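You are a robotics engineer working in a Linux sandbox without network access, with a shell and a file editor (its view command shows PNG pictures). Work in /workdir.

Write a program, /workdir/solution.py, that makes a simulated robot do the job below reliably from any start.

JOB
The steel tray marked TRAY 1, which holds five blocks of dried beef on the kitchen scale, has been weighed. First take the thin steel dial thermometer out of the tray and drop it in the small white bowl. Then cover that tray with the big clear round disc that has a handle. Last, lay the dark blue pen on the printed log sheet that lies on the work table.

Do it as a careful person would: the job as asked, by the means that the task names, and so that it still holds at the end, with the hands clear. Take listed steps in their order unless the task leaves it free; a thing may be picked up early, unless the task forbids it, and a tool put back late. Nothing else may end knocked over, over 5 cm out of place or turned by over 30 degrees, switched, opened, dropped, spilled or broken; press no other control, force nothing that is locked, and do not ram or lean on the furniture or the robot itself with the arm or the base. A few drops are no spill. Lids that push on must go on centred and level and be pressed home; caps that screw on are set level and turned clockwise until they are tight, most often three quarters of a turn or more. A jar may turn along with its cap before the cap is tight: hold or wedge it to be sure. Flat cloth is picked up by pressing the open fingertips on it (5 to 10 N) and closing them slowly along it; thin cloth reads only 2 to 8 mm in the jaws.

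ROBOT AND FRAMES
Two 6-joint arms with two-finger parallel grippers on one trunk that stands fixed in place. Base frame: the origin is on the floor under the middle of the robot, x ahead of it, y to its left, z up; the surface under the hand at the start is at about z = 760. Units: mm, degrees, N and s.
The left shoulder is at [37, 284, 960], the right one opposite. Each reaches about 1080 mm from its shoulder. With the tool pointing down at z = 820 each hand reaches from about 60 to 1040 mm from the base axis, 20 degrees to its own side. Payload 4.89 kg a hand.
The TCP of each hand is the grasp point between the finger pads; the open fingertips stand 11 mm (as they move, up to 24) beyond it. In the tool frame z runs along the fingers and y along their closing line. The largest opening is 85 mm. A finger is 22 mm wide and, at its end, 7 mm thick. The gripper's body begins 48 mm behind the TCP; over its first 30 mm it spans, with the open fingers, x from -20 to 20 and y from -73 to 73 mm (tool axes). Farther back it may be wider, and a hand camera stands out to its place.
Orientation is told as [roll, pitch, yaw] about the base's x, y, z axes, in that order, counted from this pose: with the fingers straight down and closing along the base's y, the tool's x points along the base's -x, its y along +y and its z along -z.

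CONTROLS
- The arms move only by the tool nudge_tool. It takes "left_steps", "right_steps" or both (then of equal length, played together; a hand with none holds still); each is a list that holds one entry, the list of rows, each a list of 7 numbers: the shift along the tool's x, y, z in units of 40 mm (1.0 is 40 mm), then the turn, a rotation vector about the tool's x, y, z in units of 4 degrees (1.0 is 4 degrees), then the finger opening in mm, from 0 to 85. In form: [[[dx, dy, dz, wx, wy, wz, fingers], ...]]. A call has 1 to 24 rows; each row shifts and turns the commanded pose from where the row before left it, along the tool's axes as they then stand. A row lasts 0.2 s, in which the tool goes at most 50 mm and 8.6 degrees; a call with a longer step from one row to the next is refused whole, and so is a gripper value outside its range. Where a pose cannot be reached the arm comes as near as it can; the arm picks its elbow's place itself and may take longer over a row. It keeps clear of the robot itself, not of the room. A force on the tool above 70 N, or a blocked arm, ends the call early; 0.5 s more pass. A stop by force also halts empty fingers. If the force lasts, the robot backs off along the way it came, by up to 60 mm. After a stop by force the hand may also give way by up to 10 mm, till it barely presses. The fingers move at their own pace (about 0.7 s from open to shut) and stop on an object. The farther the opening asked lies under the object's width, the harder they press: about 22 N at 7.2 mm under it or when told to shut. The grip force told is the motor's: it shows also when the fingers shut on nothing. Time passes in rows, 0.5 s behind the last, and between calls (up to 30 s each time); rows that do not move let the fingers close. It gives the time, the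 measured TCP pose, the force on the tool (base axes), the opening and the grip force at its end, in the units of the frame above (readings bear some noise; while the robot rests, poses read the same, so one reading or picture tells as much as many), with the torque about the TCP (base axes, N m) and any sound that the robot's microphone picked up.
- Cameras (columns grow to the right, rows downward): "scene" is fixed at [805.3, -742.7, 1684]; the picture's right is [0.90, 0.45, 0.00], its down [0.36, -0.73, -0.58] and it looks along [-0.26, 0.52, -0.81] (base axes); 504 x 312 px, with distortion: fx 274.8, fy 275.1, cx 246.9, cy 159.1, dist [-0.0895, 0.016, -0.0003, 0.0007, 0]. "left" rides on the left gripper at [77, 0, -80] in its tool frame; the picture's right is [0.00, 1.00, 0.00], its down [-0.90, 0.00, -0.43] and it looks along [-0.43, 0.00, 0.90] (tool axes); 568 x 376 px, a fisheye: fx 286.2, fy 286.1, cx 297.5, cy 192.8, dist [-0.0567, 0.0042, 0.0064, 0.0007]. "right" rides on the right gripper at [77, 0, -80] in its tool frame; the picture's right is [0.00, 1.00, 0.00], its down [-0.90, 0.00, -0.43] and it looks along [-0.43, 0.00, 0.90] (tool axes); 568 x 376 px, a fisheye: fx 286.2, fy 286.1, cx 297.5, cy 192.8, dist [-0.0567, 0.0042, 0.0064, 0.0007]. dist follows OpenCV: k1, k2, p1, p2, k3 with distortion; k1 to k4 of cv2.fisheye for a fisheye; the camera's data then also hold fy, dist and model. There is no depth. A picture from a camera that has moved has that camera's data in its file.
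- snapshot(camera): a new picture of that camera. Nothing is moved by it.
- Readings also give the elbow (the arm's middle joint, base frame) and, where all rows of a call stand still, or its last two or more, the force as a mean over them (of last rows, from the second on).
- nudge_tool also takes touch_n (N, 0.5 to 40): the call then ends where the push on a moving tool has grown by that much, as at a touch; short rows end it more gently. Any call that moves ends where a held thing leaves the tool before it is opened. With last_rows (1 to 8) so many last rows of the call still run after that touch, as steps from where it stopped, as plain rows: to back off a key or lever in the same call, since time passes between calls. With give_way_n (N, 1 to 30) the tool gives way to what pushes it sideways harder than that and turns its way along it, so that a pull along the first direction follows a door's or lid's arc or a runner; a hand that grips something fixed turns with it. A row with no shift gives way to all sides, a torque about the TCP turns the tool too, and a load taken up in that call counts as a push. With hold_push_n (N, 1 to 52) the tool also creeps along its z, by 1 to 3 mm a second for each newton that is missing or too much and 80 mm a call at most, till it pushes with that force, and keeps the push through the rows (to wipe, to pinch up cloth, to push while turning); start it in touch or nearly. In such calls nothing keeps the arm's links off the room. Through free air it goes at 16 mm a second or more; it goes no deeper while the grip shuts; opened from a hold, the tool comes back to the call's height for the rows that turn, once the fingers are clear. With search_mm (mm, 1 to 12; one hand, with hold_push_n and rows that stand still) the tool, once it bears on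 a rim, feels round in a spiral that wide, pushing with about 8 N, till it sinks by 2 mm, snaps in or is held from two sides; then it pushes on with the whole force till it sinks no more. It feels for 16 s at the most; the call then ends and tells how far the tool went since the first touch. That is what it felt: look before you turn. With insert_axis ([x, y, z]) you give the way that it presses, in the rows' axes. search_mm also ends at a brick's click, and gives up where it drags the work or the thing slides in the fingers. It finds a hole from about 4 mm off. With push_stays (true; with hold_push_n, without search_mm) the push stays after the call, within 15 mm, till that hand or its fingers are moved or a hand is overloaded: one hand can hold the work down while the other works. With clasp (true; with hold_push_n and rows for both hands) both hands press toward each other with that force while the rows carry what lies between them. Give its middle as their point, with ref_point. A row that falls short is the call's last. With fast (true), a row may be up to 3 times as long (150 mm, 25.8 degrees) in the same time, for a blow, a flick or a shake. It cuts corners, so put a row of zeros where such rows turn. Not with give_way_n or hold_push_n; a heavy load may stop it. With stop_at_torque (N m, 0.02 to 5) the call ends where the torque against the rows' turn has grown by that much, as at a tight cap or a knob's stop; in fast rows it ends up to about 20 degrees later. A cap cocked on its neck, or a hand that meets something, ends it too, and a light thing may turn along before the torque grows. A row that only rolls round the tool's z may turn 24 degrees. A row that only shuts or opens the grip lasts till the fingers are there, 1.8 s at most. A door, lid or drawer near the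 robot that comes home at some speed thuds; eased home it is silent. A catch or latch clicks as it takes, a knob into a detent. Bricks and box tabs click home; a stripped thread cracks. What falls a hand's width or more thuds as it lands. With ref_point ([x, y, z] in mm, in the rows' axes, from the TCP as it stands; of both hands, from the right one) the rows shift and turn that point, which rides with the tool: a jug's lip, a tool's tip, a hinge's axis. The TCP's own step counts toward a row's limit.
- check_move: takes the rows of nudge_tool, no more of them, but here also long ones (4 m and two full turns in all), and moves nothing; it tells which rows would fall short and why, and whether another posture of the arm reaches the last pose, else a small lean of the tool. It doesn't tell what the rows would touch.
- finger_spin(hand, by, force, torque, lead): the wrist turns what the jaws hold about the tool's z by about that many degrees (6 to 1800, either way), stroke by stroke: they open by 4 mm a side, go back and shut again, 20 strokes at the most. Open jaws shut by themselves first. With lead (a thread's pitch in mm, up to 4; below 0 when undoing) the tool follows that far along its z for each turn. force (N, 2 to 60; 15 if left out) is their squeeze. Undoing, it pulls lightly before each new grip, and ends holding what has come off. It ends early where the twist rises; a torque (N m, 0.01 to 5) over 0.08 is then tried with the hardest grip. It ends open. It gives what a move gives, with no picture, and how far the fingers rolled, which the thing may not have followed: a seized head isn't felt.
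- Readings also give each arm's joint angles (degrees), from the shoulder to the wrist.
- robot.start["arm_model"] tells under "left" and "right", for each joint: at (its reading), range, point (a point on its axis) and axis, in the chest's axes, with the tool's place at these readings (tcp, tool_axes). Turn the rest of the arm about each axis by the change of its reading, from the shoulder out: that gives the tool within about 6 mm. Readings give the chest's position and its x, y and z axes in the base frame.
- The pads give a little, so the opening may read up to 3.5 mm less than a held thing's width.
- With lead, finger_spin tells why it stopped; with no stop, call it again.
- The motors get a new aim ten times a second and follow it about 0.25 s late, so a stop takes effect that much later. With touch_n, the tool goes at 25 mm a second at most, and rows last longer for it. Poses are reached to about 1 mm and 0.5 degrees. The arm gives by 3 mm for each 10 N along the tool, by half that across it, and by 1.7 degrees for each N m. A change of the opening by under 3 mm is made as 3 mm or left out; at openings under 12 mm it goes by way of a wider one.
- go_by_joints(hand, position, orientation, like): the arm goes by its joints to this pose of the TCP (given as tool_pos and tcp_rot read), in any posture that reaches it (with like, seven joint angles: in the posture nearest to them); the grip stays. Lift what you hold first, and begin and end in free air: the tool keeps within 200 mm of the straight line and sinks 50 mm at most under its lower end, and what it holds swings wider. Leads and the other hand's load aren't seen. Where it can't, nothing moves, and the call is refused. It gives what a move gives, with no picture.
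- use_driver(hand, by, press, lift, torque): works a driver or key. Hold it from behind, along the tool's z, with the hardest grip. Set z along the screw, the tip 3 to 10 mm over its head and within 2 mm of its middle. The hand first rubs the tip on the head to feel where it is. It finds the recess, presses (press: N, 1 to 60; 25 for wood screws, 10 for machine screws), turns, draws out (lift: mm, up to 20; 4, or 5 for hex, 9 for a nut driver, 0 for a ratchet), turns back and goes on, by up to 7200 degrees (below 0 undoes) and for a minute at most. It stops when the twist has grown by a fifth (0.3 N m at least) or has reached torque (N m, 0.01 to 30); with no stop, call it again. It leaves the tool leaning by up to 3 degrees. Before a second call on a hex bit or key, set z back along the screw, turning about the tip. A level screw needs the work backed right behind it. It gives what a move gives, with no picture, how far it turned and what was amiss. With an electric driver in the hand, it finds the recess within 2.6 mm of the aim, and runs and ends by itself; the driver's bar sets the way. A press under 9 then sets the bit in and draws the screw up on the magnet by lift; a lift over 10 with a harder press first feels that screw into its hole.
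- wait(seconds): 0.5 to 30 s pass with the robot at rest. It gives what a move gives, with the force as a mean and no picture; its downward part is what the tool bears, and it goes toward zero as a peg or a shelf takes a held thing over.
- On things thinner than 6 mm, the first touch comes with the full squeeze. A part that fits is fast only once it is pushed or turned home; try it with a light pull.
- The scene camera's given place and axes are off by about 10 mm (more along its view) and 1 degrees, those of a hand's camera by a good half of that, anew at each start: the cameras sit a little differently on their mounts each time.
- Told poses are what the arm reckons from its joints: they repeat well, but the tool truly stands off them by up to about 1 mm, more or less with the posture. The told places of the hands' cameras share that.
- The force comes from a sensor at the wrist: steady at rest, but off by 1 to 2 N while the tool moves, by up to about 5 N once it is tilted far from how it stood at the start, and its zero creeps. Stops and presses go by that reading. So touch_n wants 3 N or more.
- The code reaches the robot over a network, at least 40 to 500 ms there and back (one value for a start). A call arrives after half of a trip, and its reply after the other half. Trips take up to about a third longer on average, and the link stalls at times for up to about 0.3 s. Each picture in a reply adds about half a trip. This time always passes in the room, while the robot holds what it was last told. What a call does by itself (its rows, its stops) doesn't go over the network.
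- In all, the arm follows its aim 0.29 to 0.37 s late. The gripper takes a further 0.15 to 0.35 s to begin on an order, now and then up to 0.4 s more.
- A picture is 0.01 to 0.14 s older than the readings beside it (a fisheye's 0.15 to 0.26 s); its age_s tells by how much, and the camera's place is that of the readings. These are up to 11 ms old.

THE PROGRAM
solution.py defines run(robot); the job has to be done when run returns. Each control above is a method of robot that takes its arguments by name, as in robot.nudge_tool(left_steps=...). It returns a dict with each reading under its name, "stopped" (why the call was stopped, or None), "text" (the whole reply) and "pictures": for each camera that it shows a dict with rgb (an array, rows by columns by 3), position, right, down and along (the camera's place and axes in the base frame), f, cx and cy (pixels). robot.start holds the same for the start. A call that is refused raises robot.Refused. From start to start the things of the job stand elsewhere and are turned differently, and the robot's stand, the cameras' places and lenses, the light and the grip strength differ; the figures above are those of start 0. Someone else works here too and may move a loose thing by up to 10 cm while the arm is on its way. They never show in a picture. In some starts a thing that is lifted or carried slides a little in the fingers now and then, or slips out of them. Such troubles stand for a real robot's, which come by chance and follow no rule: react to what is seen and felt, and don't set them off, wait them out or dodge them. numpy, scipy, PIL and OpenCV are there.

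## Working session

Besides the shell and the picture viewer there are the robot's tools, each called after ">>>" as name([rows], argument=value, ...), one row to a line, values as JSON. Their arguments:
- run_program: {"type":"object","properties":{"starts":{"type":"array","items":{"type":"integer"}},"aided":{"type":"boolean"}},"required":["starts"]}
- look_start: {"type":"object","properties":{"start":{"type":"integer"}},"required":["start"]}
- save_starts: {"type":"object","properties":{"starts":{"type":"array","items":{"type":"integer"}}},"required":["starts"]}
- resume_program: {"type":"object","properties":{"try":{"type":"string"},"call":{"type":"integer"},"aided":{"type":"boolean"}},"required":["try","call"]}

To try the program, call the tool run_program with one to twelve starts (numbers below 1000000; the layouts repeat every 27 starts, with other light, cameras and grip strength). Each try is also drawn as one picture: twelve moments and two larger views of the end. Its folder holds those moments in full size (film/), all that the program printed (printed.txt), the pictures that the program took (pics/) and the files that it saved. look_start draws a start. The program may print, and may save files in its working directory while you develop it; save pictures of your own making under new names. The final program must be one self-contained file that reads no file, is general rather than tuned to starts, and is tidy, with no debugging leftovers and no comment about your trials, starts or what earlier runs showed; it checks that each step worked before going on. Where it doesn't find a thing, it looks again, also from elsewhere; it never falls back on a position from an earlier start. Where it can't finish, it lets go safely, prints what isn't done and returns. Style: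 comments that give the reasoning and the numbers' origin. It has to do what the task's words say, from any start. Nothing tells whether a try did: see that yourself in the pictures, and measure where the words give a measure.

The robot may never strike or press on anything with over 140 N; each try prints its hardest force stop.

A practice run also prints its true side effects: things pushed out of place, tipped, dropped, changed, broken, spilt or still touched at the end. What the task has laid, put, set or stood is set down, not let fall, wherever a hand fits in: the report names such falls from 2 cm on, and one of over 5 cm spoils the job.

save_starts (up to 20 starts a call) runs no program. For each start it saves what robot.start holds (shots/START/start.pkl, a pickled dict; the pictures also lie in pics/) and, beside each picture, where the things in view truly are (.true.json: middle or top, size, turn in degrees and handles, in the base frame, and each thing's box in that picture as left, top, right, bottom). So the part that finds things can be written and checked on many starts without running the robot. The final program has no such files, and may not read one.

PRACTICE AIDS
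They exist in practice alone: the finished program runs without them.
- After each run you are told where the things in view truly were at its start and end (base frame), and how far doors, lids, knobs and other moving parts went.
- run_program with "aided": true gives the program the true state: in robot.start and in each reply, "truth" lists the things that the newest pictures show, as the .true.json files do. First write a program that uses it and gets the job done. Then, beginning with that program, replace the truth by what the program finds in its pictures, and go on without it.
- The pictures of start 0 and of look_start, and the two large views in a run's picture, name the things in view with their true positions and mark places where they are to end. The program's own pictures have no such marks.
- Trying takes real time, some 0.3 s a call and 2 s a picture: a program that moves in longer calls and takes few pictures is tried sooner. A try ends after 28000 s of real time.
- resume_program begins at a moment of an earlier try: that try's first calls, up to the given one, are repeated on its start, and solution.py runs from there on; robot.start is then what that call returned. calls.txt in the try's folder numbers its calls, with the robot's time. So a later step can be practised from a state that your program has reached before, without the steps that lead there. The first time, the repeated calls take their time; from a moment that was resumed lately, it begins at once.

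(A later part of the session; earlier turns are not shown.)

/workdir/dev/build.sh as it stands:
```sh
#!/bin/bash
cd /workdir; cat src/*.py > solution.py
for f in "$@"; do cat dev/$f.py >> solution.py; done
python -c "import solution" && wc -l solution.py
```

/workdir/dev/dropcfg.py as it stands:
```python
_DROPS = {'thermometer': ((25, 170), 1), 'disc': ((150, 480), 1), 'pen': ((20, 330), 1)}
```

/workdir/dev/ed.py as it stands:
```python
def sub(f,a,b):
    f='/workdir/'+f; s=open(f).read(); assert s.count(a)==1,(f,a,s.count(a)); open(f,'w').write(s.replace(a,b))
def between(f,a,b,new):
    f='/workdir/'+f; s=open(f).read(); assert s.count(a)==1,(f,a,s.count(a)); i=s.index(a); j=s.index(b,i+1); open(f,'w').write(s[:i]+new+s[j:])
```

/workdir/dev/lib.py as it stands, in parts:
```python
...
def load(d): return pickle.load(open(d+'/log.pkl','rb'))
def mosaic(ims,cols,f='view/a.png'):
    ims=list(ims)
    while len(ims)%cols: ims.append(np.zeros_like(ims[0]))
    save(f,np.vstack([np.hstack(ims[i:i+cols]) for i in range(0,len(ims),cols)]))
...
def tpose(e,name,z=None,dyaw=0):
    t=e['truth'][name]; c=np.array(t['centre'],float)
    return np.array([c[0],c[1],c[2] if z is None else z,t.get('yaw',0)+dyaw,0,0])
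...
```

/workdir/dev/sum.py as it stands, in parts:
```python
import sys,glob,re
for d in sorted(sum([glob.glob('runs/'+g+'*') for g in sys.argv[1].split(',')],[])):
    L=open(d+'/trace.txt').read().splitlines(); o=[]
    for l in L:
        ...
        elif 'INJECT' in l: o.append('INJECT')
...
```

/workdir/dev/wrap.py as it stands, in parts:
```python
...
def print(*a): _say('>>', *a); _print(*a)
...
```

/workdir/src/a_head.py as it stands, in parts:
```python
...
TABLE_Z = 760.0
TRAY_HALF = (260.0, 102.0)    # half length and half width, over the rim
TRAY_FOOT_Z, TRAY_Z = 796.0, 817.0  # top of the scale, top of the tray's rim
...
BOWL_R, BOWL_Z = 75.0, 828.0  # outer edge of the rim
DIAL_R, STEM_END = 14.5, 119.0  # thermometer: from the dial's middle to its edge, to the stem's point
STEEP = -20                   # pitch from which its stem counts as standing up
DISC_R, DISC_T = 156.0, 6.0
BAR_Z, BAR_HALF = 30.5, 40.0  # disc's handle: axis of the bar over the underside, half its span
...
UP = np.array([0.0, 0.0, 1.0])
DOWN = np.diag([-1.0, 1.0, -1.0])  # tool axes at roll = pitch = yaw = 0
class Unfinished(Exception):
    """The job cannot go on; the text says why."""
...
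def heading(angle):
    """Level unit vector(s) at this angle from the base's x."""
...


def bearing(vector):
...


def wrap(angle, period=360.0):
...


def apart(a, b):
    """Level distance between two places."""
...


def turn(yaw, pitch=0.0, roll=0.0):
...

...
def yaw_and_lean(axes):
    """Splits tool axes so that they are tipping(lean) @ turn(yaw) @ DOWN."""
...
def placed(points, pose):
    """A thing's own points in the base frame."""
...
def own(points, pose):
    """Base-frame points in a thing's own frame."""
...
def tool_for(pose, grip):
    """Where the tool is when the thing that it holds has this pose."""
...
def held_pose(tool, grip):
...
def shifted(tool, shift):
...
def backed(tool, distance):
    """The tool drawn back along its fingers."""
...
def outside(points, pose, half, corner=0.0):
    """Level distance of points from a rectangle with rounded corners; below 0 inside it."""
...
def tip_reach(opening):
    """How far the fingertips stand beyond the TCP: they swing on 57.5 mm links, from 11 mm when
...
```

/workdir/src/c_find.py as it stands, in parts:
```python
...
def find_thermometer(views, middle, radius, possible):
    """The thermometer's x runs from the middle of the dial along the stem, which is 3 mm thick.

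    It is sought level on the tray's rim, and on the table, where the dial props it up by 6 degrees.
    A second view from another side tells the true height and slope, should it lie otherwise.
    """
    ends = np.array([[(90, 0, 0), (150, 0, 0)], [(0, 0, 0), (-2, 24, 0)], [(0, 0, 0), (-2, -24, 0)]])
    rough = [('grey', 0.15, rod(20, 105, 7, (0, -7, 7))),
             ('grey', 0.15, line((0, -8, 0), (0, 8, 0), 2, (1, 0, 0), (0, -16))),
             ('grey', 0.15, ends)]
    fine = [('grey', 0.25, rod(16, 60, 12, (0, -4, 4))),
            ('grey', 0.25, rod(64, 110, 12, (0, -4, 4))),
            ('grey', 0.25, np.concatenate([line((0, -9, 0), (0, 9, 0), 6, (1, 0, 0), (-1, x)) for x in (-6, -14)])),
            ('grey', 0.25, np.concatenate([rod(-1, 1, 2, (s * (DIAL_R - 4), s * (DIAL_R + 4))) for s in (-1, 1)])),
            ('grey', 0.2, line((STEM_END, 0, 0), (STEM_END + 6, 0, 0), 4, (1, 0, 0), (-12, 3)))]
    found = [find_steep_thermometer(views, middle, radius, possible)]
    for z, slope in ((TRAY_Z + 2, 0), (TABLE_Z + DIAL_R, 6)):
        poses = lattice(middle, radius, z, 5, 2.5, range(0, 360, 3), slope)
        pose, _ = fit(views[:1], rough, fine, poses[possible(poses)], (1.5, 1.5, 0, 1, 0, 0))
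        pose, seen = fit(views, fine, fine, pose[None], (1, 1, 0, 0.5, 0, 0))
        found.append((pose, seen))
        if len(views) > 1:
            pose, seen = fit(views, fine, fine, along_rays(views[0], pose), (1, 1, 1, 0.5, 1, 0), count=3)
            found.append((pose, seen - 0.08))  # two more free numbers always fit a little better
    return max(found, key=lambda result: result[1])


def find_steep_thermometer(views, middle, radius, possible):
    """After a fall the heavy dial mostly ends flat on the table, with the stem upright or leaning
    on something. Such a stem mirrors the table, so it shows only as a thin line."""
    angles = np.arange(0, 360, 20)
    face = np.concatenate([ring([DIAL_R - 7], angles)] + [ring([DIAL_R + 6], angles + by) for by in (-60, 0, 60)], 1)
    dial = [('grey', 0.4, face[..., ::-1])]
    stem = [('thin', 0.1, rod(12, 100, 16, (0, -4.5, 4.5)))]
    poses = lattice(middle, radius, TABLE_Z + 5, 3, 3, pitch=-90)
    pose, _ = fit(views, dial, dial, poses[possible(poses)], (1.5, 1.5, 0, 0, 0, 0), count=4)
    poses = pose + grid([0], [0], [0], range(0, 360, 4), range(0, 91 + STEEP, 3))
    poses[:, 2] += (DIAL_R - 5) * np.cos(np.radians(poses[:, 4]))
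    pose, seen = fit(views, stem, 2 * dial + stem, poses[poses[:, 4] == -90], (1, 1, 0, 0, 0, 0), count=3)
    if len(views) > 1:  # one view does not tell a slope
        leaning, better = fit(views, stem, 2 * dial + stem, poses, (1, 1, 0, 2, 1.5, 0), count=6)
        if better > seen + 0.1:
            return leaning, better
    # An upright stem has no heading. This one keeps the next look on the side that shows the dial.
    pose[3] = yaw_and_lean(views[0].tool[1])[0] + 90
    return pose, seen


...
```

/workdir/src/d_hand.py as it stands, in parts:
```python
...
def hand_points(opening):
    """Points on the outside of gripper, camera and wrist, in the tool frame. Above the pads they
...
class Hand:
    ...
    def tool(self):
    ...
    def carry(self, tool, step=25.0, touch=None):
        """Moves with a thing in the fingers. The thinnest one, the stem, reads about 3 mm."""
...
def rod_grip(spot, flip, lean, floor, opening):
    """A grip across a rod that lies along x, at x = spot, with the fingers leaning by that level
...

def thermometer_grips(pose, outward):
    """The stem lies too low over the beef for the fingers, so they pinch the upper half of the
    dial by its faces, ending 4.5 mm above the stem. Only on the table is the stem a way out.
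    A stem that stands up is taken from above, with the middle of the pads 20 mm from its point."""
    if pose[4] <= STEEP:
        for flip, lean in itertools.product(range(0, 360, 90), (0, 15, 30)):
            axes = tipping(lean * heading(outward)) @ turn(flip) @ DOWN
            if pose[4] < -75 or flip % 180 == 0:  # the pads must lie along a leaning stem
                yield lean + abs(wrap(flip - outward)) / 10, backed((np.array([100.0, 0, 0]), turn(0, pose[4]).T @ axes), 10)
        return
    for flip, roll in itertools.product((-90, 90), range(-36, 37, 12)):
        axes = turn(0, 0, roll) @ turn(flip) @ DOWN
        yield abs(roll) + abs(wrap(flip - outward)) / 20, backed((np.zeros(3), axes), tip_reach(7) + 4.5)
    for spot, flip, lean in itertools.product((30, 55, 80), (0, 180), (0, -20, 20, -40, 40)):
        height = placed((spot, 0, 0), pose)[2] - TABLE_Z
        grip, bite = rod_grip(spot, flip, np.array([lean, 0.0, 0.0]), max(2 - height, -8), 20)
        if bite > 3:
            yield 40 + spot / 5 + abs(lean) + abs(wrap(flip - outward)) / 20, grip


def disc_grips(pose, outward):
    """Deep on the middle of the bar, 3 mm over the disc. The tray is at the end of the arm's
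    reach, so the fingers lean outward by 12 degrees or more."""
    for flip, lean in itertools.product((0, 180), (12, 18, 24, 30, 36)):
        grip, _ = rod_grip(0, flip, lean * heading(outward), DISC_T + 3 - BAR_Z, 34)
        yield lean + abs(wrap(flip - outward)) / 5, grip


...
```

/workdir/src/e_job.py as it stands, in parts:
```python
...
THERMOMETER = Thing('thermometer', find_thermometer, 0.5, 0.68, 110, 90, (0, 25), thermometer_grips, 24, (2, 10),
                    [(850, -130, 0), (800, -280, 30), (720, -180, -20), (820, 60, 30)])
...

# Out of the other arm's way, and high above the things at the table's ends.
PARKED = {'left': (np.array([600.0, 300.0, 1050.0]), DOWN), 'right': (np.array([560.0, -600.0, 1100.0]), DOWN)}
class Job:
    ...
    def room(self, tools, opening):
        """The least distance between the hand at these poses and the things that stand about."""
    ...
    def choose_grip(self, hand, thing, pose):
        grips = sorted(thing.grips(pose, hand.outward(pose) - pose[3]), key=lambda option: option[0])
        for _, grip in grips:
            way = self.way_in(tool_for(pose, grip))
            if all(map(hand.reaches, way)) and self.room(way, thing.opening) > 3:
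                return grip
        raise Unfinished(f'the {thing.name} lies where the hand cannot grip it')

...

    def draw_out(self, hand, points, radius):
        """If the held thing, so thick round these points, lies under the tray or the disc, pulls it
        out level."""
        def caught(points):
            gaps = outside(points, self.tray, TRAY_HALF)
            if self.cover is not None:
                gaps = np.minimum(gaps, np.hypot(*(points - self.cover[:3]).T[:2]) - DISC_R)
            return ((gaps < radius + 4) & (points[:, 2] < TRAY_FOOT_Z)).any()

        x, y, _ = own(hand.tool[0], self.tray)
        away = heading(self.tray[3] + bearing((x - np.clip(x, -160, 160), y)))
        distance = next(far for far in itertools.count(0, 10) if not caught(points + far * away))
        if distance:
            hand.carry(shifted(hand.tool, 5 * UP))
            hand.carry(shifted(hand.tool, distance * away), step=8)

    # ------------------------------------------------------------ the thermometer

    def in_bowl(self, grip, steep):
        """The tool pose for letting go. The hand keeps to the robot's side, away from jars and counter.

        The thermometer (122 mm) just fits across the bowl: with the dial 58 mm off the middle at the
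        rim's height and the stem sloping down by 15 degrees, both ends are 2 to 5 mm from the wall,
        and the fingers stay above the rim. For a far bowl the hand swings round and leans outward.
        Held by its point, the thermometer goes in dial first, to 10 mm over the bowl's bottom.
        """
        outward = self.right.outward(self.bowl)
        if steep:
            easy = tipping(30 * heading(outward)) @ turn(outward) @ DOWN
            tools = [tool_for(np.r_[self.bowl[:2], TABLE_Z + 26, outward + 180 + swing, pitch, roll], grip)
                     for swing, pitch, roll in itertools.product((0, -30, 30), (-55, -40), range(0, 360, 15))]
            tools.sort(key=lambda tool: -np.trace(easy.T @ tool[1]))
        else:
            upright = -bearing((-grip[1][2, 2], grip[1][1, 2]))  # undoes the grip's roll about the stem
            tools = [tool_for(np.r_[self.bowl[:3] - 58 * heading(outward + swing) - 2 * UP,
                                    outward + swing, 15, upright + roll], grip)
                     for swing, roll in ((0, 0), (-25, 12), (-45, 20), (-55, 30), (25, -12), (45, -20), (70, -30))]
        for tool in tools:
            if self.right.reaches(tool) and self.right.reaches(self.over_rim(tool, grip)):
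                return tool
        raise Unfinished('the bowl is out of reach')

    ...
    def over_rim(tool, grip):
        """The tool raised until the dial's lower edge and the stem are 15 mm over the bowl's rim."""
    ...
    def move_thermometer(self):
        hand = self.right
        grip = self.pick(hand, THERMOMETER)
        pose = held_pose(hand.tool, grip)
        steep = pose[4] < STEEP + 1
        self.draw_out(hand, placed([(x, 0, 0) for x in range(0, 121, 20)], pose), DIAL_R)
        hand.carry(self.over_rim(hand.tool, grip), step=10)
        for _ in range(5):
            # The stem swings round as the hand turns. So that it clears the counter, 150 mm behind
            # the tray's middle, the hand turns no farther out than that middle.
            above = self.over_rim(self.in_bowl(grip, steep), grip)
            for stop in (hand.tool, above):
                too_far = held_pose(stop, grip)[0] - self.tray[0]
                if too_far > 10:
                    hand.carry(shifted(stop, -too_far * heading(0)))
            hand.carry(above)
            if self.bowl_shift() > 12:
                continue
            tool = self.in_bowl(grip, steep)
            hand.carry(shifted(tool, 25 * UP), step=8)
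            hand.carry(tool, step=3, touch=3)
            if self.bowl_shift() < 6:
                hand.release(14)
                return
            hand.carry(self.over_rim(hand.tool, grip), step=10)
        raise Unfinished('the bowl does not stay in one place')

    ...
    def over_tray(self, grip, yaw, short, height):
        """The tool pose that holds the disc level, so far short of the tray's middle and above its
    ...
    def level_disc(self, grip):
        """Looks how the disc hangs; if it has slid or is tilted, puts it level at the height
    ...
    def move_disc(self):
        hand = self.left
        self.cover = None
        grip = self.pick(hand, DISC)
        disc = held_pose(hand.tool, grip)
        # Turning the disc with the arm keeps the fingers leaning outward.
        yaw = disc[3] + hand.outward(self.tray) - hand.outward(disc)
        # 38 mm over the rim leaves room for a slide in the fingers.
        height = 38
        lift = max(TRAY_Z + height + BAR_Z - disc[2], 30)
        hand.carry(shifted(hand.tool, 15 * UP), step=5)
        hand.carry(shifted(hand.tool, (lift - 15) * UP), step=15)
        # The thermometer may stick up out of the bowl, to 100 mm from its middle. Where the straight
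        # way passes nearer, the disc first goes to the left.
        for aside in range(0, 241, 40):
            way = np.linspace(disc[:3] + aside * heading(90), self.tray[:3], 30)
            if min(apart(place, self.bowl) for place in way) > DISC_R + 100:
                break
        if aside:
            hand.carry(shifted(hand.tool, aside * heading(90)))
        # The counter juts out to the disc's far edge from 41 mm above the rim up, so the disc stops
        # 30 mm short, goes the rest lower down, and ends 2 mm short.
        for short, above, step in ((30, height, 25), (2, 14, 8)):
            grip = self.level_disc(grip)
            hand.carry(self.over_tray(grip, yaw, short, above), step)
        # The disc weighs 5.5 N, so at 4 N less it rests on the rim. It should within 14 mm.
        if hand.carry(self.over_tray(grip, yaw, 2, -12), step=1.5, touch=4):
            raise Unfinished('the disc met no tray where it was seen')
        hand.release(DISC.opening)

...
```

```bash
cd /workdir && python - <<'E'
exec(open('dev/ed.py').read())
between('src/e_job.py','        # 38 mm over the rim leaves room','        # The disc weighs 5.5 N','''        # The thermometer may stick up out of the bowl, to 100 mm from its middle and 60 mm over its rim.
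        way = np.linspace(disc[:3], placed((0, -DISC_WAY[0][0], 0), self.tray), 30)
        high = min(apart(place, self.bowl) for place in way) < DISC_R + 100
        lift = max(TRAY_Z + (80 if high else DISC_WAY[0][1]) + BAR_Z - disc[2], 30)
        hand.carry(shifted(hand.tool, 15 * UP), step=5)
        hand.carry(shifted(hand.tool, (lift - 15) * UP), step=15)
        side, deep, _ = own(disc[:3], self.tray)
        if abs(side) > 60 or deep < -DISC_WAY[0][0]:
            grip = self.level_disc(grip)
            if high:
                hand.carry(self.over_tray(grip, yaw, DISC_WAY[0][0], 80))
            hand.carry(self.over_tray(grip, yaw, *DISC_WAY[0]))
            deep = -DISC_WAY[0][0]
        stops = [stop for stop in DISC_WAY[:-1] if stop[0] < -deep] + DISC_WAY[-1:]
        for _ in range(len(stops) + 3):
            grip = self.level_disc(grip)
            if hand.carry(self.over_tray(grip, yaw, *stops[0]), step=8, touch=4):
                stops.pop(0)
            else:  # it has slid down and met the rim
                hand.carry(shifted(hand.tool, 12 * UP), step=5)
            if not stops:
                break
        else:
            raise Unfinished('the disc catches on something over the tray')
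''')
sub('src/e_job.py','''# Out of the other arm's way''','''# The disc's stops: how far short of the tray's middle, how high over its rim. The tray's ends jut
# out beyond the scale, and a disc falling on one would tip the tray, so it comes in low along the
# middle, from in front of the scale. 24 mm leave room for a slide in the fingers. The counter juts
# out to the disc's far edge from 41 mm above the rim up, so the last stretch is lower still.
DISC_WAY = [(295, 24), (160, 24), (30, 24), (2, 14)]

# Out of the other arm's way''')
between('src/e_job.py','    def draw_out','    # ------------------------------------------------------------ the thermometer','''    def draw_out(self, hand, points, radius):
        """If the held thing, so thick round these points, lies under the edge of the tray, the bowl
        or the disc, pulls it out level by the shortest way."""
        low = points[points[:, 2] < TRAY_FOOT_Z]
        rounds = [(self.bowl, BOWL_R)] + ([] if self.cover is None else [(self.cover, DISC_R)])
        for distance, angle in itertools.product(range(0, 200, 5), range(0, 360, 20)):
            moved = low + distance * heading(angle)
            gaps = [outside(moved, self.tray, TRAY_HALF)] + [outside(moved, pose, r, r) for pose, r in rounds]
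            if np.all(np.array(gaps) > radius + 3):
                break
        if distance:
            hand.carry(shifted(hand.tool, 5 * UP))
            hand.carry(shifted(hand.tool, distance * heading(angle)), step=8)

''')
between('src/e_job.py','    def in_bowl','        for tool in tools:','''    def in_bowl(self, grip):
        """The tool pose for letting go. The hand keeps to the robot's side, away from jars and counter.

        The thermometer (122 mm) just fits across the bowl: with the dial 58 mm off the middle at the
        rim's height and the stem sloping down by 15 degrees, both ends are 2 to 5 mm from the wall,
        and the fingers stay above the rim. For a far bowl the hand swings round and leans outward.
        If it holds the stem, the dial goes to the far side and the stem rises by 10 degrees.
        """
        outward = self.right.outward(self.bowl)
        upright = -bearing((-grip[1][2, 2], grip[1][1, 2]))  # undoes the grip's roll about the stem
        tools = []
        for swing, roll in ((0, 0), (-25, 12), (-45, 20), (-55, 30), (25, -12), (45, -20), (70, -30)):
            yaw = outward + swing
            if grip[0][0] < DIAL_R:
                pose = np.r_[self.bowl[:3] - 58 * heading(yaw) - 2 * UP, yaw, 15, upright + roll]
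            else:
                pose = np.r_[self.bowl[:3] + 52 * heading(yaw) + 2 * UP, yaw + 180, -10, upright - roll]
            tools.append(tool_for(pose, grip))
''')
sub('src/e_job.py',"        steep = pose[4] < STEEP + 1\n","")
sub('src/e_job.py',"self.over_rim(self.in_bowl(grip, steep), grip)","self.over_rim(self.in_bowl(grip), grip)")
sub('src/e_job.py',"tool = self.in_bowl(grip, steep)","tool = self.in_bowl(grip)")
between('src/e_job.py','            # The stem swings round as','            hand.carry(above)\n            if self.bowl_shift','''            # The thermometer swings round as the hand turns. So that it clears the counter, 150 mm
            # behind the tray's middle, the hand turns no farther out than that, and before it sinks.
            above = self.over_rim(self.in_bowl(grip), grip)
            for stop in (hand.tool, shifted(above, max(hand.tool[0][2] - above[0][2], 0) * UP)):
                too_far = max(stop[0][0], held_pose(stop, grip)[0]) - self.tray[0] - 10
                hand.carry(shifted(stop, -max(too_far, 0) * heading(0)))
''')
between('src/d_hand.py','def thermometer_grips','def disc_grips','''def thermometer_grips(pose, outward):
    """The stem lies too low over the beef for the fingers, so they pinch the upper half of the
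    dial by its faces, ending 4.5 mm above the stem. Only on the table is the stem a way out.
    A stem that stands up is taken near its point, with the fingers at 45 degrees to it, so that
    it can be laid over. Their camera goes to the side of the point, to be clear of the counter."""
    if pose[4] <= STEEP:
        place, axes = rod_grip(95, 180, np.array([-45.0, 0.0, 0.0]), -14, 20)[0]
        for roll in range(0, 360, 15):
            spin = turn(0, 0, roll)
            yaw, lean = yaw_and_lean(turn(0, pose[4]) @ spin @ axes)
            if np.linalg.norm(lean) < 50:
                yield np.linalg.norm(lean) + abs(wrap(yaw - outward)) / 10, (spin @ place, spin @ axes)
        return
    for flip, roll in itertools.product((-90, 90), range(-36, 37, 12)):
        axes = turn(0, 0, roll) @ turn(flip) @ DOWN
        yield abs(roll) + abs(wrap(flip - outward)) / 20, backed((np.zeros(3), axes), tip_reach(7) + 4.5)
    for spot, lean in itertools.product((55, 80, 30), (0, -20, 20, -40, 40)):
        height = placed((spot, 0, 0), pose)[2] - TABLE_Z
        grip, bite = rod_grip(spot, 180, np.array([lean, 0.0, 0.0]), max(2 - height, -8), 20)
        if bite > 3:
            yield 40 + abs(lean), grip


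''')
sub('src/c_find.py',"3, 3, pitch=-90)","3, 3, pitch=-89)")
sub('src/c_find.py',"range(0, 91 + STEEP, 3))","range(0, 90 + STEEP, 3))")
sub('src/c_find.py',"poses[poses[:, 4] == -90]","poses[poses[:, 4] == pose[4]]")
sub('src/c_find.py','''    found = [find_steep_thermometer(views, middle, radius, possible)]
''','''    pose, seen = find_steep_thermometer(views, middle, radius, possible)
    found = [(pose, seen + 0.15)]  # its outline is stricter: other things agree with it by 0.4 at most
''')
E
cat > /tmp/a.py <<'E'
exec(open('dev/lib.py').read())
st=pickle.load(open('shots/0/start.pkl','rb'))
class R: start=st
rs=np.random.RandomState(0); fails={}
for k in range(150):
    j=Job(R); j.tray=np.array([rs.choice([847,897]),rs.choice([33,83,133]),817,-96,0,0.]); j.bowl=np.r_[placed((rs.uniform(372,480),rs.uniform(-140,130),11),j.tray),0,0,0]
    if j.bowl[0]>990: continue
    while True:
        p=placed((rs.uniform(270,420),rs.uniform(-120,90),0),j.tray)
        if apart(p,j.bowl)>78: break
    kind=rs.choice(['stand','lean','lie']); pose=np.r_[p[:2],{'stand':765,'lean':772,'lie':774}[kind],rs.uniform(0,360),{'stand':-89,'lean':-35,'lie':6}[kind],0]
    if kind=='lean': pose[3]=84+rs.uniform(-40,40)
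    try:
        g=j.choose_grip(j.right,THERMOMETER,pose); t=j.in_bowl(g); r='ok'
        if k<25:
            y,l=yaw_and_lean(tool_for(pose,g)[1]); y2,l2=yaw_and_lean(t[1]); P=t[0]+hand_points(14)@t[1].T; q=np.hypot(*(P-j.bowl[:3]).T[:2])
            print(kind,g[0].round(),'pick',round(y),l.round(),'rel',round(y2),l2.round(),t[0].round(),'lowest near rim %.0f'%P[q>62,2].min())
    except Unfinished as x: r=str(x)[:25]
    fails[kind,r]=fails.get((kind,r),0)+1
print(sorted(fails.items()))
E
python /tmp/a.py
```

```text
lie [  0. -17.  23.] pick 66 [ -9. -35.   0.] rel -88 [-15.  -1.   0.] [ 839. -389.  854.] lowest near rim 832
stand [106.   6.  10.] pick -68 [-16.  41.   0.] rel -1 [35. -1.  0.] [ 710. -435.  859.] lowest near rim 848
stand [106. -11.   0.] pick -98 [ 5. 45.  0.] rel 6 [35.  4.  0.] [ 839. -332.  859.] lowest near rim 848
lie [ 0.  0. 29.] pick 68 [ 6. -2.  0.] rel -81 [-15.  -2.   0.] [ 867. -290.  854.] lowest near rim 832
stand [106.   8.   8.] pick -76 [-10.  43.   0.] rel 15 [34.  9.  0.] [ 675. -252.  859.] lowest near rim 848
lean [106.   0.  11.] pick -133 [-7. -7.  0.] rel 5 [35.  3.  0.] [ 843. -356.  859.] lowest near rim 848
lean [106.  -3.  11.] pick -104 [-14.  -6.   0.] rel 11 [34.  7.  0.] [ 684. -300.  859.] lowest near rim 848
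lie [ 0.  0. 29.] pick 109 [6. 2. 0.] rel -78 [-15.  -3.   0.] [ 810. -267.  854.] lowest near rim 832
lean [106.   0.  11.] pick -76 [  3. -10.   0.] rel 5 [35.  3.  0.] [ 654. -370.  859.] lowest near rim 848
stand [106.  -3.  11.] pick 111 [ 16. -41.   0.] rel -1 [35. -1.  0.] [ 830. -436.  859.] lowest near rim 848
stand [106.  -8.   8.] pick 126 [ 27. -35.   0.] rel 5 [35.  3.  0.] [ 728. -357.  859.] lowest near rim 848
lie [ 0.  0. 29.] pick -65 [5. 3. 0.] rel 92 [-15.  -1.   0.] [ 865. -387.  854.] lowest near rim 832
lie [ 0.  6. 28.] pick -54 [  2. -13.   0.] rel -85 [-15.  -1.   0.] [ 837. -357.  854.] lowest near rim 832
stand [106.  -3.  11.] pick 92 [  2. -44.   0.] rel 11 [34.  7.  0.] [ 811. -275.  859.] lowest near rim 848
stand [106. -10.   6.] pick -56 [-26.  36.   0.] rel 5 [35.  3.  0.] [ 706. -360.  859.] lowest near rim 848
stand [106.  11.  -3.] pick 94 [  2. -45.   0.] rel 13 [34.  8.  0.] [ 710. -268.  859.] lowest near rim 848
lean [106.   3.  11.] pick -121 [  6. -14.   0.] rel -1 [35. -1.  0.] [ 679. -435.  859.] lowest near rim 848
[((np.str_('lean'), 'ok'), 16), ((np.str_('lean'), 'the thermometer lies wher'), 33), ((np.str_('lie'), 'ok'), 33), ((np.str_('lie'), 'the thermometer lies wher'), 15), ((np.str_('stand'), 'ok'), 53)]
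```

```bash
cd /workdir && python - <<'E'
exec(open('dev/ed.py').read())
between('src/d_hand.py','def thermometer_grips','def disc_grips','''def thermometer_grips(pose, outward):
    """The stem lies too low over the beef for the fingers, so they pinch the upper half of the
    dial by its faces, ending 4.5 mm above the stem. Only on the table is the stem a way out.
    A stem that stands up is taken near its point, with the fingers at 45 degrees to it and the
    camera on the side of the point, so that it can be laid over for the bowl."""
    for flip, roll in itertools.product((-90, 90), range(-36, 37, 12)):
        axes = turn(0, 0, roll) @ turn(flip) @ DOWN
        yield abs(roll) + abs(wrap(flip - outward)) / 20, backed((np.zeros(3), axes), tip_reach(7) + 4.5)
    for spot, flip, lean in itertools.product((55, 80, 30), (0, 180), (0, -20, 20, -40, 40)):
        height = placed((spot, 0, 0), pose)[2] - TABLE_Z
        grip, bite = rod_grip(spot, flip, np.array([lean, 0.0, 0.0]), max(2 - height, -8), 20)
        if bite > 3:
            yield 40 + abs(lean) + abs(wrap(flip - outward)) / 20, grip
    if pose[4] <= STEEP:
        (place, axes), _ = rod_grip(95, 180, np.array([-45.0, 0.0, 0.0]), -14, 20)
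        for roll in range(0, 360, 15):
            spin = turn(0, 0, roll)
            yaw, lean = yaw_and_lean(turn(0, pose[4]) @ spin @ axes)
            yield np.linalg.norm(lean) / 4 + abs(wrap(yaw - outward)) / 10, (spin @ place, spin @ axes)


''')
sub('src/e_job.py',"            if grip[0][0] < DIAL_R:\n","            if grip[1][0, 0] < 0.5:\n")
sub('src/e_job.py',"        If it holds the stem, the dial goes to the far side and the stem rises by 10 degrees.","        With its camera on the side of the point, the dial goes to the far side and the stem rises.")
sub('src/e_job.py',"            if all(map(hand.reaches, way)) and self.room(way, thing.opening) > 3:","            from_above = way[0][1][2, 2] < -0.5  # leaning by 60 degrees at most\n            if from_above and all(map(hand.reaches, way)) and self.room(way, thing.opening) > 3:")
E
python /tmp/a.py | tail -1
echo "_DROPS = {'thermometer': ((25, 170), 1), 'disc': ((470, 720), 1)}" > dev/dropcfg.py; dev/build.sh wrap drop dropcfg
```

```text
[((np.str_('lean'), 'ok'), 36), ((np.str_('lean'), 'the thermometer lies wher'), 13), ((np.str_('lie'), 'ok'), 34), ((np.str_('lie'), 'the thermometer lies wher'), 14), ((np.str_('stand'), 'ok'), 53)]
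1221 solution.py
```

>>> run_program(starts=[6,15,17,19], aided=true)

```text
start 6: the program ran to its end; ended at 419 s after 172 calls; force stops 0; side effects: none; picture: runs/011_start6/film.png
truly, at the start (base frame, mm): dial thermometer middle [895.0, -128.0, 819.0], turned 4.0 degrees; small bowl middle [868.0, -288.0, 794.0], turned -171.0 degrees; clear baffle disc middle [457.0, -213.0, 778.0], turned -107.0 degrees; steel tray middle [897.0, 83.0, 806.0], turned -96.0 degrees; ballpoint pen middle [665.0, 306.0, 765.0], turned -81.0 degrees; batch log sheet middle [809.0, 341.0, 760.0], its own corners [[694.0, 475.0, 760.0], [707.0, 197.0, 760.0], [923.0, 206.0, 760.0], [910.0, 485.0, 760.0]], 100% lying open; scale on key middle [788.0, 143.0, 785.0], slid to -0.0 (shut 0.0, open 2.0); mixing bowl middle [680.0, -610.0, 810.0], turned -90.0 degrees; beef and onion block middle [869.0, -124.0, 807.0], turned -96.0 degrees
truly, at the end (base frame, mm): dial thermometer middle [845.0, -297.0, 808.0], turned -102.0 degrees; small bowl middle [868.0, -288.0, 794.0], turned -171.0 degrees; clear baffle disc middle [894.0, 86.0, 835.0], turned -70.0 degrees; steel tray middle [897.0, 83.0, 806.0], turned -96.0 degrees; ballpoint pen middle [748.0, 339.0, 765.0], turned -88.0 degrees; batch log sheet middle [809.0, 341.0, 760.0], its own corners [[694.0, 475.0, 760.0], [707.0, 197.0, 760.0], [923.0, 206.0, 760.0], [910.0, 485.0, 760.0]], 100% lying open; mixing bowl middle [680.0, -610.0, 810.0], turned -90.0 degrees; scale on key middle [788.0, 143.0, 785.0], slid to -0.0 (shut 0.0, open 2.0); scoop middle [665.0, -775.0, 781.0], turned 0.0 degrees; paper clip middle [801.0, 459.0, 761.0], turned -86.0 degrees; dark beef block middle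 [915.0, 267.0, 807.0], turned -96.0 degrees; open foil bag middle [610.0, -925.0, 883.0]; tare key middle [779.0, 56.0, 785.0], slid to -0.0 (shut 0.0, open 2.0); dark beef block middle [905.0, 171.0, 807.0], turned -97.0 degrees; marker pen middle [799.0, -637.0, 768.0], turned 178.0 degrees; kitchen scale middle [850.0, 91.0, 778.0], turned -96.0 degrees
truly, parts that move: scale on key slides from 0 (shut) to 2 (open) mm: -0 at the start, -0 to -0 on the way, -0 at the end; door latch turns from 0 (shut) to 90 (open) degrees: 0 at the start, 0 to 0 on the way, 0 at the end; tare key slides from 0 (shut) to 2 (open) mm: -0 at the start, -0 to -0 on the way, -0 at the end; dryer door turns from 0 (shut) to 115 (open) degrees: 0 at the start, 0 to 0 on the way, 0 at the end; flashlight tail button slides from 0 (shut) to 2 (open) mm: -0 at the start, -0 to -0 on the way, -0 at the end
The thermometer slipped out of the fingers.
The thermometer is not in its place; trying again.
Done: thermometer into the bowl.
The disc slipped out of the fingers.
The disc is not in its place; trying again.
Done: disc onto the tray.
Done: pen onto the log sheet.

start 15: the program ran to its end; ended at 287 s after 131 calls; force stops 0; side effects: none; picture: runs/011_start15/film.png
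truly, at the start (base frame, mm): dial thermometer middle [845.0, -128.0, 819.0], turned 4.0 degrees; small bowl middle [885.0, -306.0, 794.0], turned 9.0 degrees; clear baffle disc middle [391.0, -212.0, 778.0], turned 122.0 degrees; steel tray middle [847.0, 83.0, 806.0], turned -96.0 degrees; ballpoint pen middle [603.0, 114.0, 765.0], turned 64.0 degrees; batch log sheet middle [759.0, 341.0, 760.0], its own corners [[644.0, 475.0, 760.0], [657.0, 197.0, 760.0], [873.0, 206.0, 760.0], [860.0, 485.0, 760.0]], 100% lying open; scale on key middle [738.0, 143.0, 785.0], slid to -0.0 (shut 0.0, open 2.0); tare key middle [729.0, 56.0, 785.0], slid to -0.0 (shut 0.0, open 2.0); door latch middle [935.0, 93.0, 1213.0], turned to 0.0 degrees (shut 0.0, open 90.0)
truly, at the end (base frame, mm): dial thermometer middle [832.0, -298.0, 816.0], turned 65.0 degrees; small bowl middle [885.0, -306.0, 794.0], turned 9.0 degrees; clear baffle disc middle [841.0, 85.0, 835.0], turned 165.0 degrees; steel tray middle [847.0, 83.0, 806.0], turned -96.0 degrees; ballpoint pen middle [699.0, 336.0, 765.0], turned 92.0 degrees; batch log sheet middle [759.0, 341.0, 760.0], its own corners [[644.0, 475.0, 760.0], [657.0, 197.0, 760.0], [873.0, 206.0, 760.0], [860.0, 485.0, 760.0]], 100% lying open; mixing bowl middle [630.0, -610.0, 810.0], turned -90.0 degrees; scale on key middle [738.0, 143.0, 785.0], slid to -0.0 (shut 0.0, open 2.0); dark beef block middle [865.0, 265.0, 807.0], turned -96.0 degrees; paper clip middle [751.0, 459.0, 761.0], turned -86.0 degrees; scoop middle [615.0, -775.0, 781.0], turned 0.0 degrees; dark beef block middle [855.0, 172.0, 807.0], turned -96.0 degrees; tare key middle [729.0, 56.0, 785.0], slid to -0.0 (shut 0.0, open 2.0); marker pen middle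 [749.0, -637.0, 768.0], turned 178.0 degrees; marker cap middle [747.0, -687.0, 768.0], turned 177.0 degrees; open foil bag middle [560.0, -925.0, 883.0]
truly, parts that move: scale on key slides from 0 (shut) to 2 (open) mm: -0 at the start, -0 to -0 on the way, -0 at the end; tare key slides from 0 (shut) to 2 (open) mm: -0 at the start, -0 to -0 on the way, -0 at the end; door latch turns from 0 (shut) to 90 (open) degrees: 0 at the start, 0 to 0 on the way, 0 at the end; dryer door turns from 0 (shut) to 115 (open) degrees: 0 at the start, 0 to 0 on the way, 0 at the end; flashlight tail button slides from 0 (shut) to 2 (open) mm: -0 at the start, -0 to -0 on the way, -0 at the end
The thermometer slipped out of the fingers.
The thermometer is not in its place; trying again.
Done: thermometer into the bowl.
The disc slipped out of the fingers.
The disc is not in its place; trying again.
Done: disc onto the tray.
Done: pen onto the log sheet.

start 17: the program ran to its end; ended at 382 s after 166 calls; force stops 0; side effects: none; picture: runs/011_start17/film.png
truly, at the start (base frame, mm): dial thermometer middle [845.0, -78.0, 819.0], turned 4.0 degrees; small bowl middle [810.0, -265.0, 794.0], turned -47.0 degrees; clear baffle disc middle [418.0, -107.0, 778.0], turned 84.0 degrees; steel tray middle [847.0, 133.0, 806.0], turned -96.0 degrees; ballpoint pen middle [600.0, 182.0, 765.0], turned -40.0 degrees; batch log sheet middle [759.0, 391.0, 760.0], its own corners [[644.0, 525.0, 760.0], [657.0, 247.0, 760.0], [873.0, 256.0, 760.0], [860.0, 535.0, 760.0]], 100% lying open; scale on key middle [738.0, 193.0, 785.0], slid to -0.0 (shut 0.0, open 2.0); mixing bowl middle [630.0, -560.0, 810.0], turned -90.0 degrees; beef and onion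 block middle [819.0, -74.0, 807.0], turned -96.0 degrees; tare key middle [729.0, 106.0, 785.0], slid to -0.0 (shut 0.0, open 2.0); jar lid middle [805.0, -490.0, 768.0], turned -90.0 degrees; door latch middle [935.0, 143.0, 1213.0], turned to 0.0 degrees (shut 0.0, open 90.0)
truly, at the end (base frame, mm): dial thermometer middle [760.0, -274.0, 815.0], turned 117.0 degrees; small bowl middle [810.0, -265.0, 794.0], turned -47.0 degrees; clear baffle disc middle [849.0, 132.0, 835.0], turned 120.0 degrees; steel tray middle [847.0, 133.0, 806.0], turned -96.0 degrees; ballpoint pen middle [698.0, 389.0, 765.0], turned -88.0 degrees; batch log sheet middle [759.0, 391.0, 760.0], its own corners [[644.0, 525.0, 760.0], [657.0, 247.0, 760.0], [873.0, 256.0, 760.0], [860.0, 535.0, 760.0]], 100% lying open; mixing bowl middle [630.0, -560.0, 810.0], turned -90.0 degrees; scale on key middle [738.0, 193.0, 785.0], slid to -0.0 (shut 0.0, open 2.0); scoop middle [615.0, -725.0, 781.0], turned 0.0 degrees; tare key middle [729.0, 106.0, 785.0], slid to -0.0 (shut 0.0, open 2.0); open foil bag middle [560.0, -875.0, 883.0]; dark beef block middle [854.0, 222.0, 807.0], turned -96.0 degrees; dark beef block middle [865.0, 315.0, 807.0], turned -96.0 degrees; kitchen scale middle [800.0, 141.0, 778.0], turned -96.0 degrees; marker pen middle [749.0, -587.0, 768.0], turned 178.0 degrees; beef and onion block middle [844.0, 121.0, 807.0], turned -96.0 degrees
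truly, parts that move: scale on key slides from 0 (shut) to 2 (open) mm: -0 at the start, -0 to -0 on the way, -0 at the end; tare key slides from 0 (shut) to 2 (open) mm: -0 at the start, -0 to -0 on the way, -0 at the end; door latch turns from 0 (shut) to 90 (open) degrees: 0 at the start, 0 to 0 on the way, 0 at the end; flashlight tail button slides from 0 (shut) to 2 (open) mm: -0 at the start, -0 to -0 on the way, -0 at the end; dryer door turns from 0 (shut) to 115 (open) degrees: 0 at the start, 0 to 0 on the way, 0 at the end
The thermometer slipped out of the fingers.
The thermometer is not in its place; trying again.
Done: thermometer into the bowl.
The disc slipped out of the fingers.
The disc is not in its place; trying again.
Done: disc onto the tray.
Done: pen onto the log sheet.

start 19: the program ran to its end; ended at 269 s after 134 calls; force stops 0; side effects: beef tipped; beef was pushed out of place; picture: runs/011_start19/film.png
truly, at the start (base frame, mm): dial thermometer middle [845.0, -128.0, 819.0], turned 4.0 degrees; small bowl middle [910.0, -325.0, 794.0], turned -155.0 degrees; clear baffle disc middle [413.0, -219.0, 778.0], turned -10.0 degrees; steel tray middle [847.0, 83.0, 806.0], turned -96.0 degrees; ballpoint pen middle [570.0, 181.0, 765.0], turned -133.0 degrees; batch log sheet middle [759.0, 341.0, 760.0], its own corners [[644.0, 475.0, 760.0], [657.0, 197.0, 760.0], [873.0, 206.0, 760.0], [860.0, 485.0, 760.0]], 100% lying open; scale on key middle [738.0, 143.0, 785.0], slid to -0.0 (shut 0.0, open 2.0); dark beef block middle [865.0, 265.0, 807.0], turned -96.0 degrees; dark beef block middle [854.0, 172.0, 807.0], turned -96.0 degrees; door latch middle [935.0, 93.0, 1213.0], turned to 0.0 degrees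 (shut 0.0, open 90.0); dryer door middle [982.0, 269.0, 1236.0], turned to 0.0 degrees (shut 0.0, open 115.0); tare key middle [729.0, 56.0, 785.0], slid to -0.0 (shut 0.0, open 2.0); paper clip middle [751.0, 459.0, 761.0], turned -86.0 degrees; kitchen scale middle [800.0, 91.0, 778.0], turned -96.0 degrees; mixing bowl middle [630.0, -610.0, 810.0], turned -90.0 degrees; beef and onion block middle [844.0, 71.0, 807.0], turned -96.0 degrees
truly, at the end (base frame, mm): dial thermometer middle [913.0, -342.0, 829.0], turned 172.0 degrees; small bowl middle [910.0, -325.0, 794.0], turned -155.0 degrees; clear baffle disc middle [845.0, 83.0, 835.0], turned 34.0 degrees; steel tray middle [847.0, 83.0, 806.0], turned -96.0 degrees; ballpoint pen middle [699.0, 335.0, 765.0], turned -87.0 degrees; batch log sheet middle [759.0, 341.0, 760.0], its own corners [[644.0, 475.0, 760.0], [657.0, 197.0, 760.0], [873.0, 206.0, 760.0], [860.0, 485.0, 760.0]], 100% lying open; mixing bowl middle [630.0, -610.0, 810.0], turned -90.0 degrees; scale on key middle [738.0, 143.0, 785.0], slid to -0.0 (shut 0.0, open 2.0); dark beef block middle [865.0, 250.0, 840.0], turned -4.0 degrees; paper clip middle [751.0, 459.0, 761.0], turned -86.0 degrees; scoop middle [615.0, -775.0, 781.0], turned 0.0 degrees; dark beef block middle [855.0, 172.0, 807.0], turned -96.0 degrees; tare key middle [729.0, 56.0, 785.0], slid to -0.0 (shut 0.0, open 2.0); open foil bag middle [560.0, -925.0, 883.0]; kitchen scale middle [800.0, 91.0, 778.0], turned -96.0 degrees; jar lid middle [810.0, -765.0, 815.0], turned -90.0 degrees
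truly, parts that move: scale on key slides from 0 (shut) to 2 (open) mm: -0 at the start, -0 to -0 on the way, -0 at the end; door latch turns from 0 (shut) to 90 (open) degrees: 0 at the start, 0 to 0 on the way, 0 at the end; dryer door turns from 0 (shut) to 115 (open) degrees: 0 at the start, 0 to 0 on the way, 0 at the end; tare key slides from 0 (shut) to 2 (open) mm: -0 at the start, -0 to -0 on the way, -0 at the end; flashlight tail button slides from 0 (shut) to 2 (open) mm: -0 at the start, -0 to -0 on the way, -0 at the end
The thermometer slipped out of the fingers.
The thermometer is not in its place; trying again.
Done: thermometer into the bowl.
The disc slipped out of the fingers.
The disc is not in its place; trying again.
Done: disc onto the tray.
Done: pen onto the log sheet.
```

```bash
cd /workdir && python dev/sum.py 011 | sed 's/.*again.\*\* th/th/' | cut -c1-700; grep -B1 'INJECT drop' runs/011*/trace.txt | grep -v -e INJECT -e '^--' | cut -c1-120; cat > /tmp/a.py <<'E'
exec(open('dev/lib.py').read())
ims=[];ims2=[]
for d in ('011_start6','011_start15','011_start17','011_start19'):
    L=load('runs/'+d); b=[i for i,e in enumerate(L) if e['tag']=='tray'][2]
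    T=L[b]['truth']; print(d,own(T['clear baffle disc']['centre'],tpose(L[b],'steel tray')).round(),T['clear baffle disc']['tilt']); ims.append(L[b]['pic']['rgb'])
    ims2.append([e for e in L if e['tag']=='bowl'][-1]['pic']['rgb'])
mosaic([cv2.resize(np.asarray(i),None,fx=.7,fy=.7,interpolation=cv2.INTER_AREA) for i in ims+ims2],4)
E
python /tmp/a.py
```

```text
th.88 th.02 bowl.97 bowl.92 bowl.85 dark0.31 | disc.84 disc.89 hd.63 hd.43 hd.64 hd.55 INJECT **The disc slipped out of the fingers.** tray.68 disc.37(44,10,3) tray.72 disc.35(48,4,-8) **The disc is not in its place; trying again.** disc.79 disc.82 hd.54 hd.52 hd.57 hd.56 <touch z854.> tray.70 disc.81 | sheet.73 pen.97 pen.94 sheet.72 pen.97 |
th.59(42,5,-53) th.44(-52,-36,-2) th.55(43,0,-53) th.34(-3,-10,-2) th.43(-36,-21,-53) th.78 th.94(-6,2,5) th.44(17,-59,-2) th.56(-231,323,-2) th.47(-205,300,1) th.65(44,-1,-53) th.44(-52,-39,-2) th.48(-104,115,-2) th.82 th.88 bowl.92 bowl.89 bowl.89 dark0.28 | disc.93 disc.91 hd.43 hd.31 hd.26 hd.39 INJECT **The disc slipped out of the fingers.** tray.70 disc.84 tray.74 disc.84 **The disc is not in its place; trying again.** disc.85 disc.79 hd.40 hd.42 hd.42 <touch z854.> tray.69 disc.72 | sheet.74 pen.91 pen.95 sheet.73 pen.93(2,-19,0) |
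th.88 th.98 th.76(2,-5,2) bowl.95 bowl.93 bowl.85 dark0.23 | disc.78 disc.95 hd.36 hd.36 hd.29 hd.28 INJECT **The disc slipped out of the fingers.** tray.66 disc.44(28,-6,10) tray.70 disc.45(15,13,-7) **The disc is not in its place; trying again.** disc.71 disc.78 hd.28 hd.29 hd.28 <touch z853.> tray.63 disc.63 | sheet.76 pen.93 pen.97 sheet.75 pen.92 |
th.65(-57,129,-2) th.45(-49,131,-6) th.58(-56,132,-2) th.68 th.66(-5,2,3) th.40(27,6,-1) th.50(75,-27,-53) th.74(-308,75,2) th.52(-309,74,2) th.56(-57,137,-2) th.45(-50,129,-2) th.55(-56,132,-2) th.61 th.72 bowl.96 bowl.95 bowl.91 dark0.24 | disc.67 disc.91 hd.68 hd.51 hd.42 hd.52 INJECT **The disc slipped out of the fingers.** tray.66 disc.50(15,17,1) tray.65 disc.35(33,12,-3) **The disc is not in its place; trying again.** disc.51(-8,4,0) disc.79 disc.69 hd.59 hd.64 hd.60 <touch z856.> tray.68 disc.74 | sheet.79 pen.96 pen.92 sheet.76 pen.94 |
runs/011_start15/trace.txt- 53.8 r [ 848. -187.  878.] yaw 4 lean 0 w 7.3 F [ 0.  0. -1.] el 54 
runs/011_start15/trace.txt-166.9 l [718.  95. 878.] yaw -19 lean 12 w 7.6 F [-0.  1. -6.] el 88 
runs/011_start17/trace.txt- 52.1 r [ 849. -136.  877.] yaw 4 lean 0 w 7.2 F [ 0. -0. -0.] el 49 
runs/011_start17/trace.txt-282.8 l [781. 141. 877.] yaw -62 lean 12 w 7.5 F [ 0.  1. -6.] el 80 
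runs/011_start19/trace.txt- 49.3 r [ 848. -186.  877.] yaw 3 lean 0 w 7.2 F [ 0. -0. -1.] el 54 
runs/011_start19/trace.txt-165.0 l [728.  94. 879.] yaw 28 lean 12 w 7.6 F [ 0.  0. -5.] el 86 
runs/011_start6/trace.txt- 54.7 r [ 890. -186.  877.] yaw 3 lean 12 w 7.2 F [-1. -1. -0.] el 58 
runs/011_start6/trace.txt-291.9 l [777.  96. 880.] yaw -72 lean 12 w 7.7 F [-1.  1. -6.] el 76 
011_start6 [  -2. -145.   16.] 17
011_start15 [   0. -174.   10.] 15
011_start17 [ -3. -63.  28.] 1
011_start19 [   5. -139.   18.] 18
```

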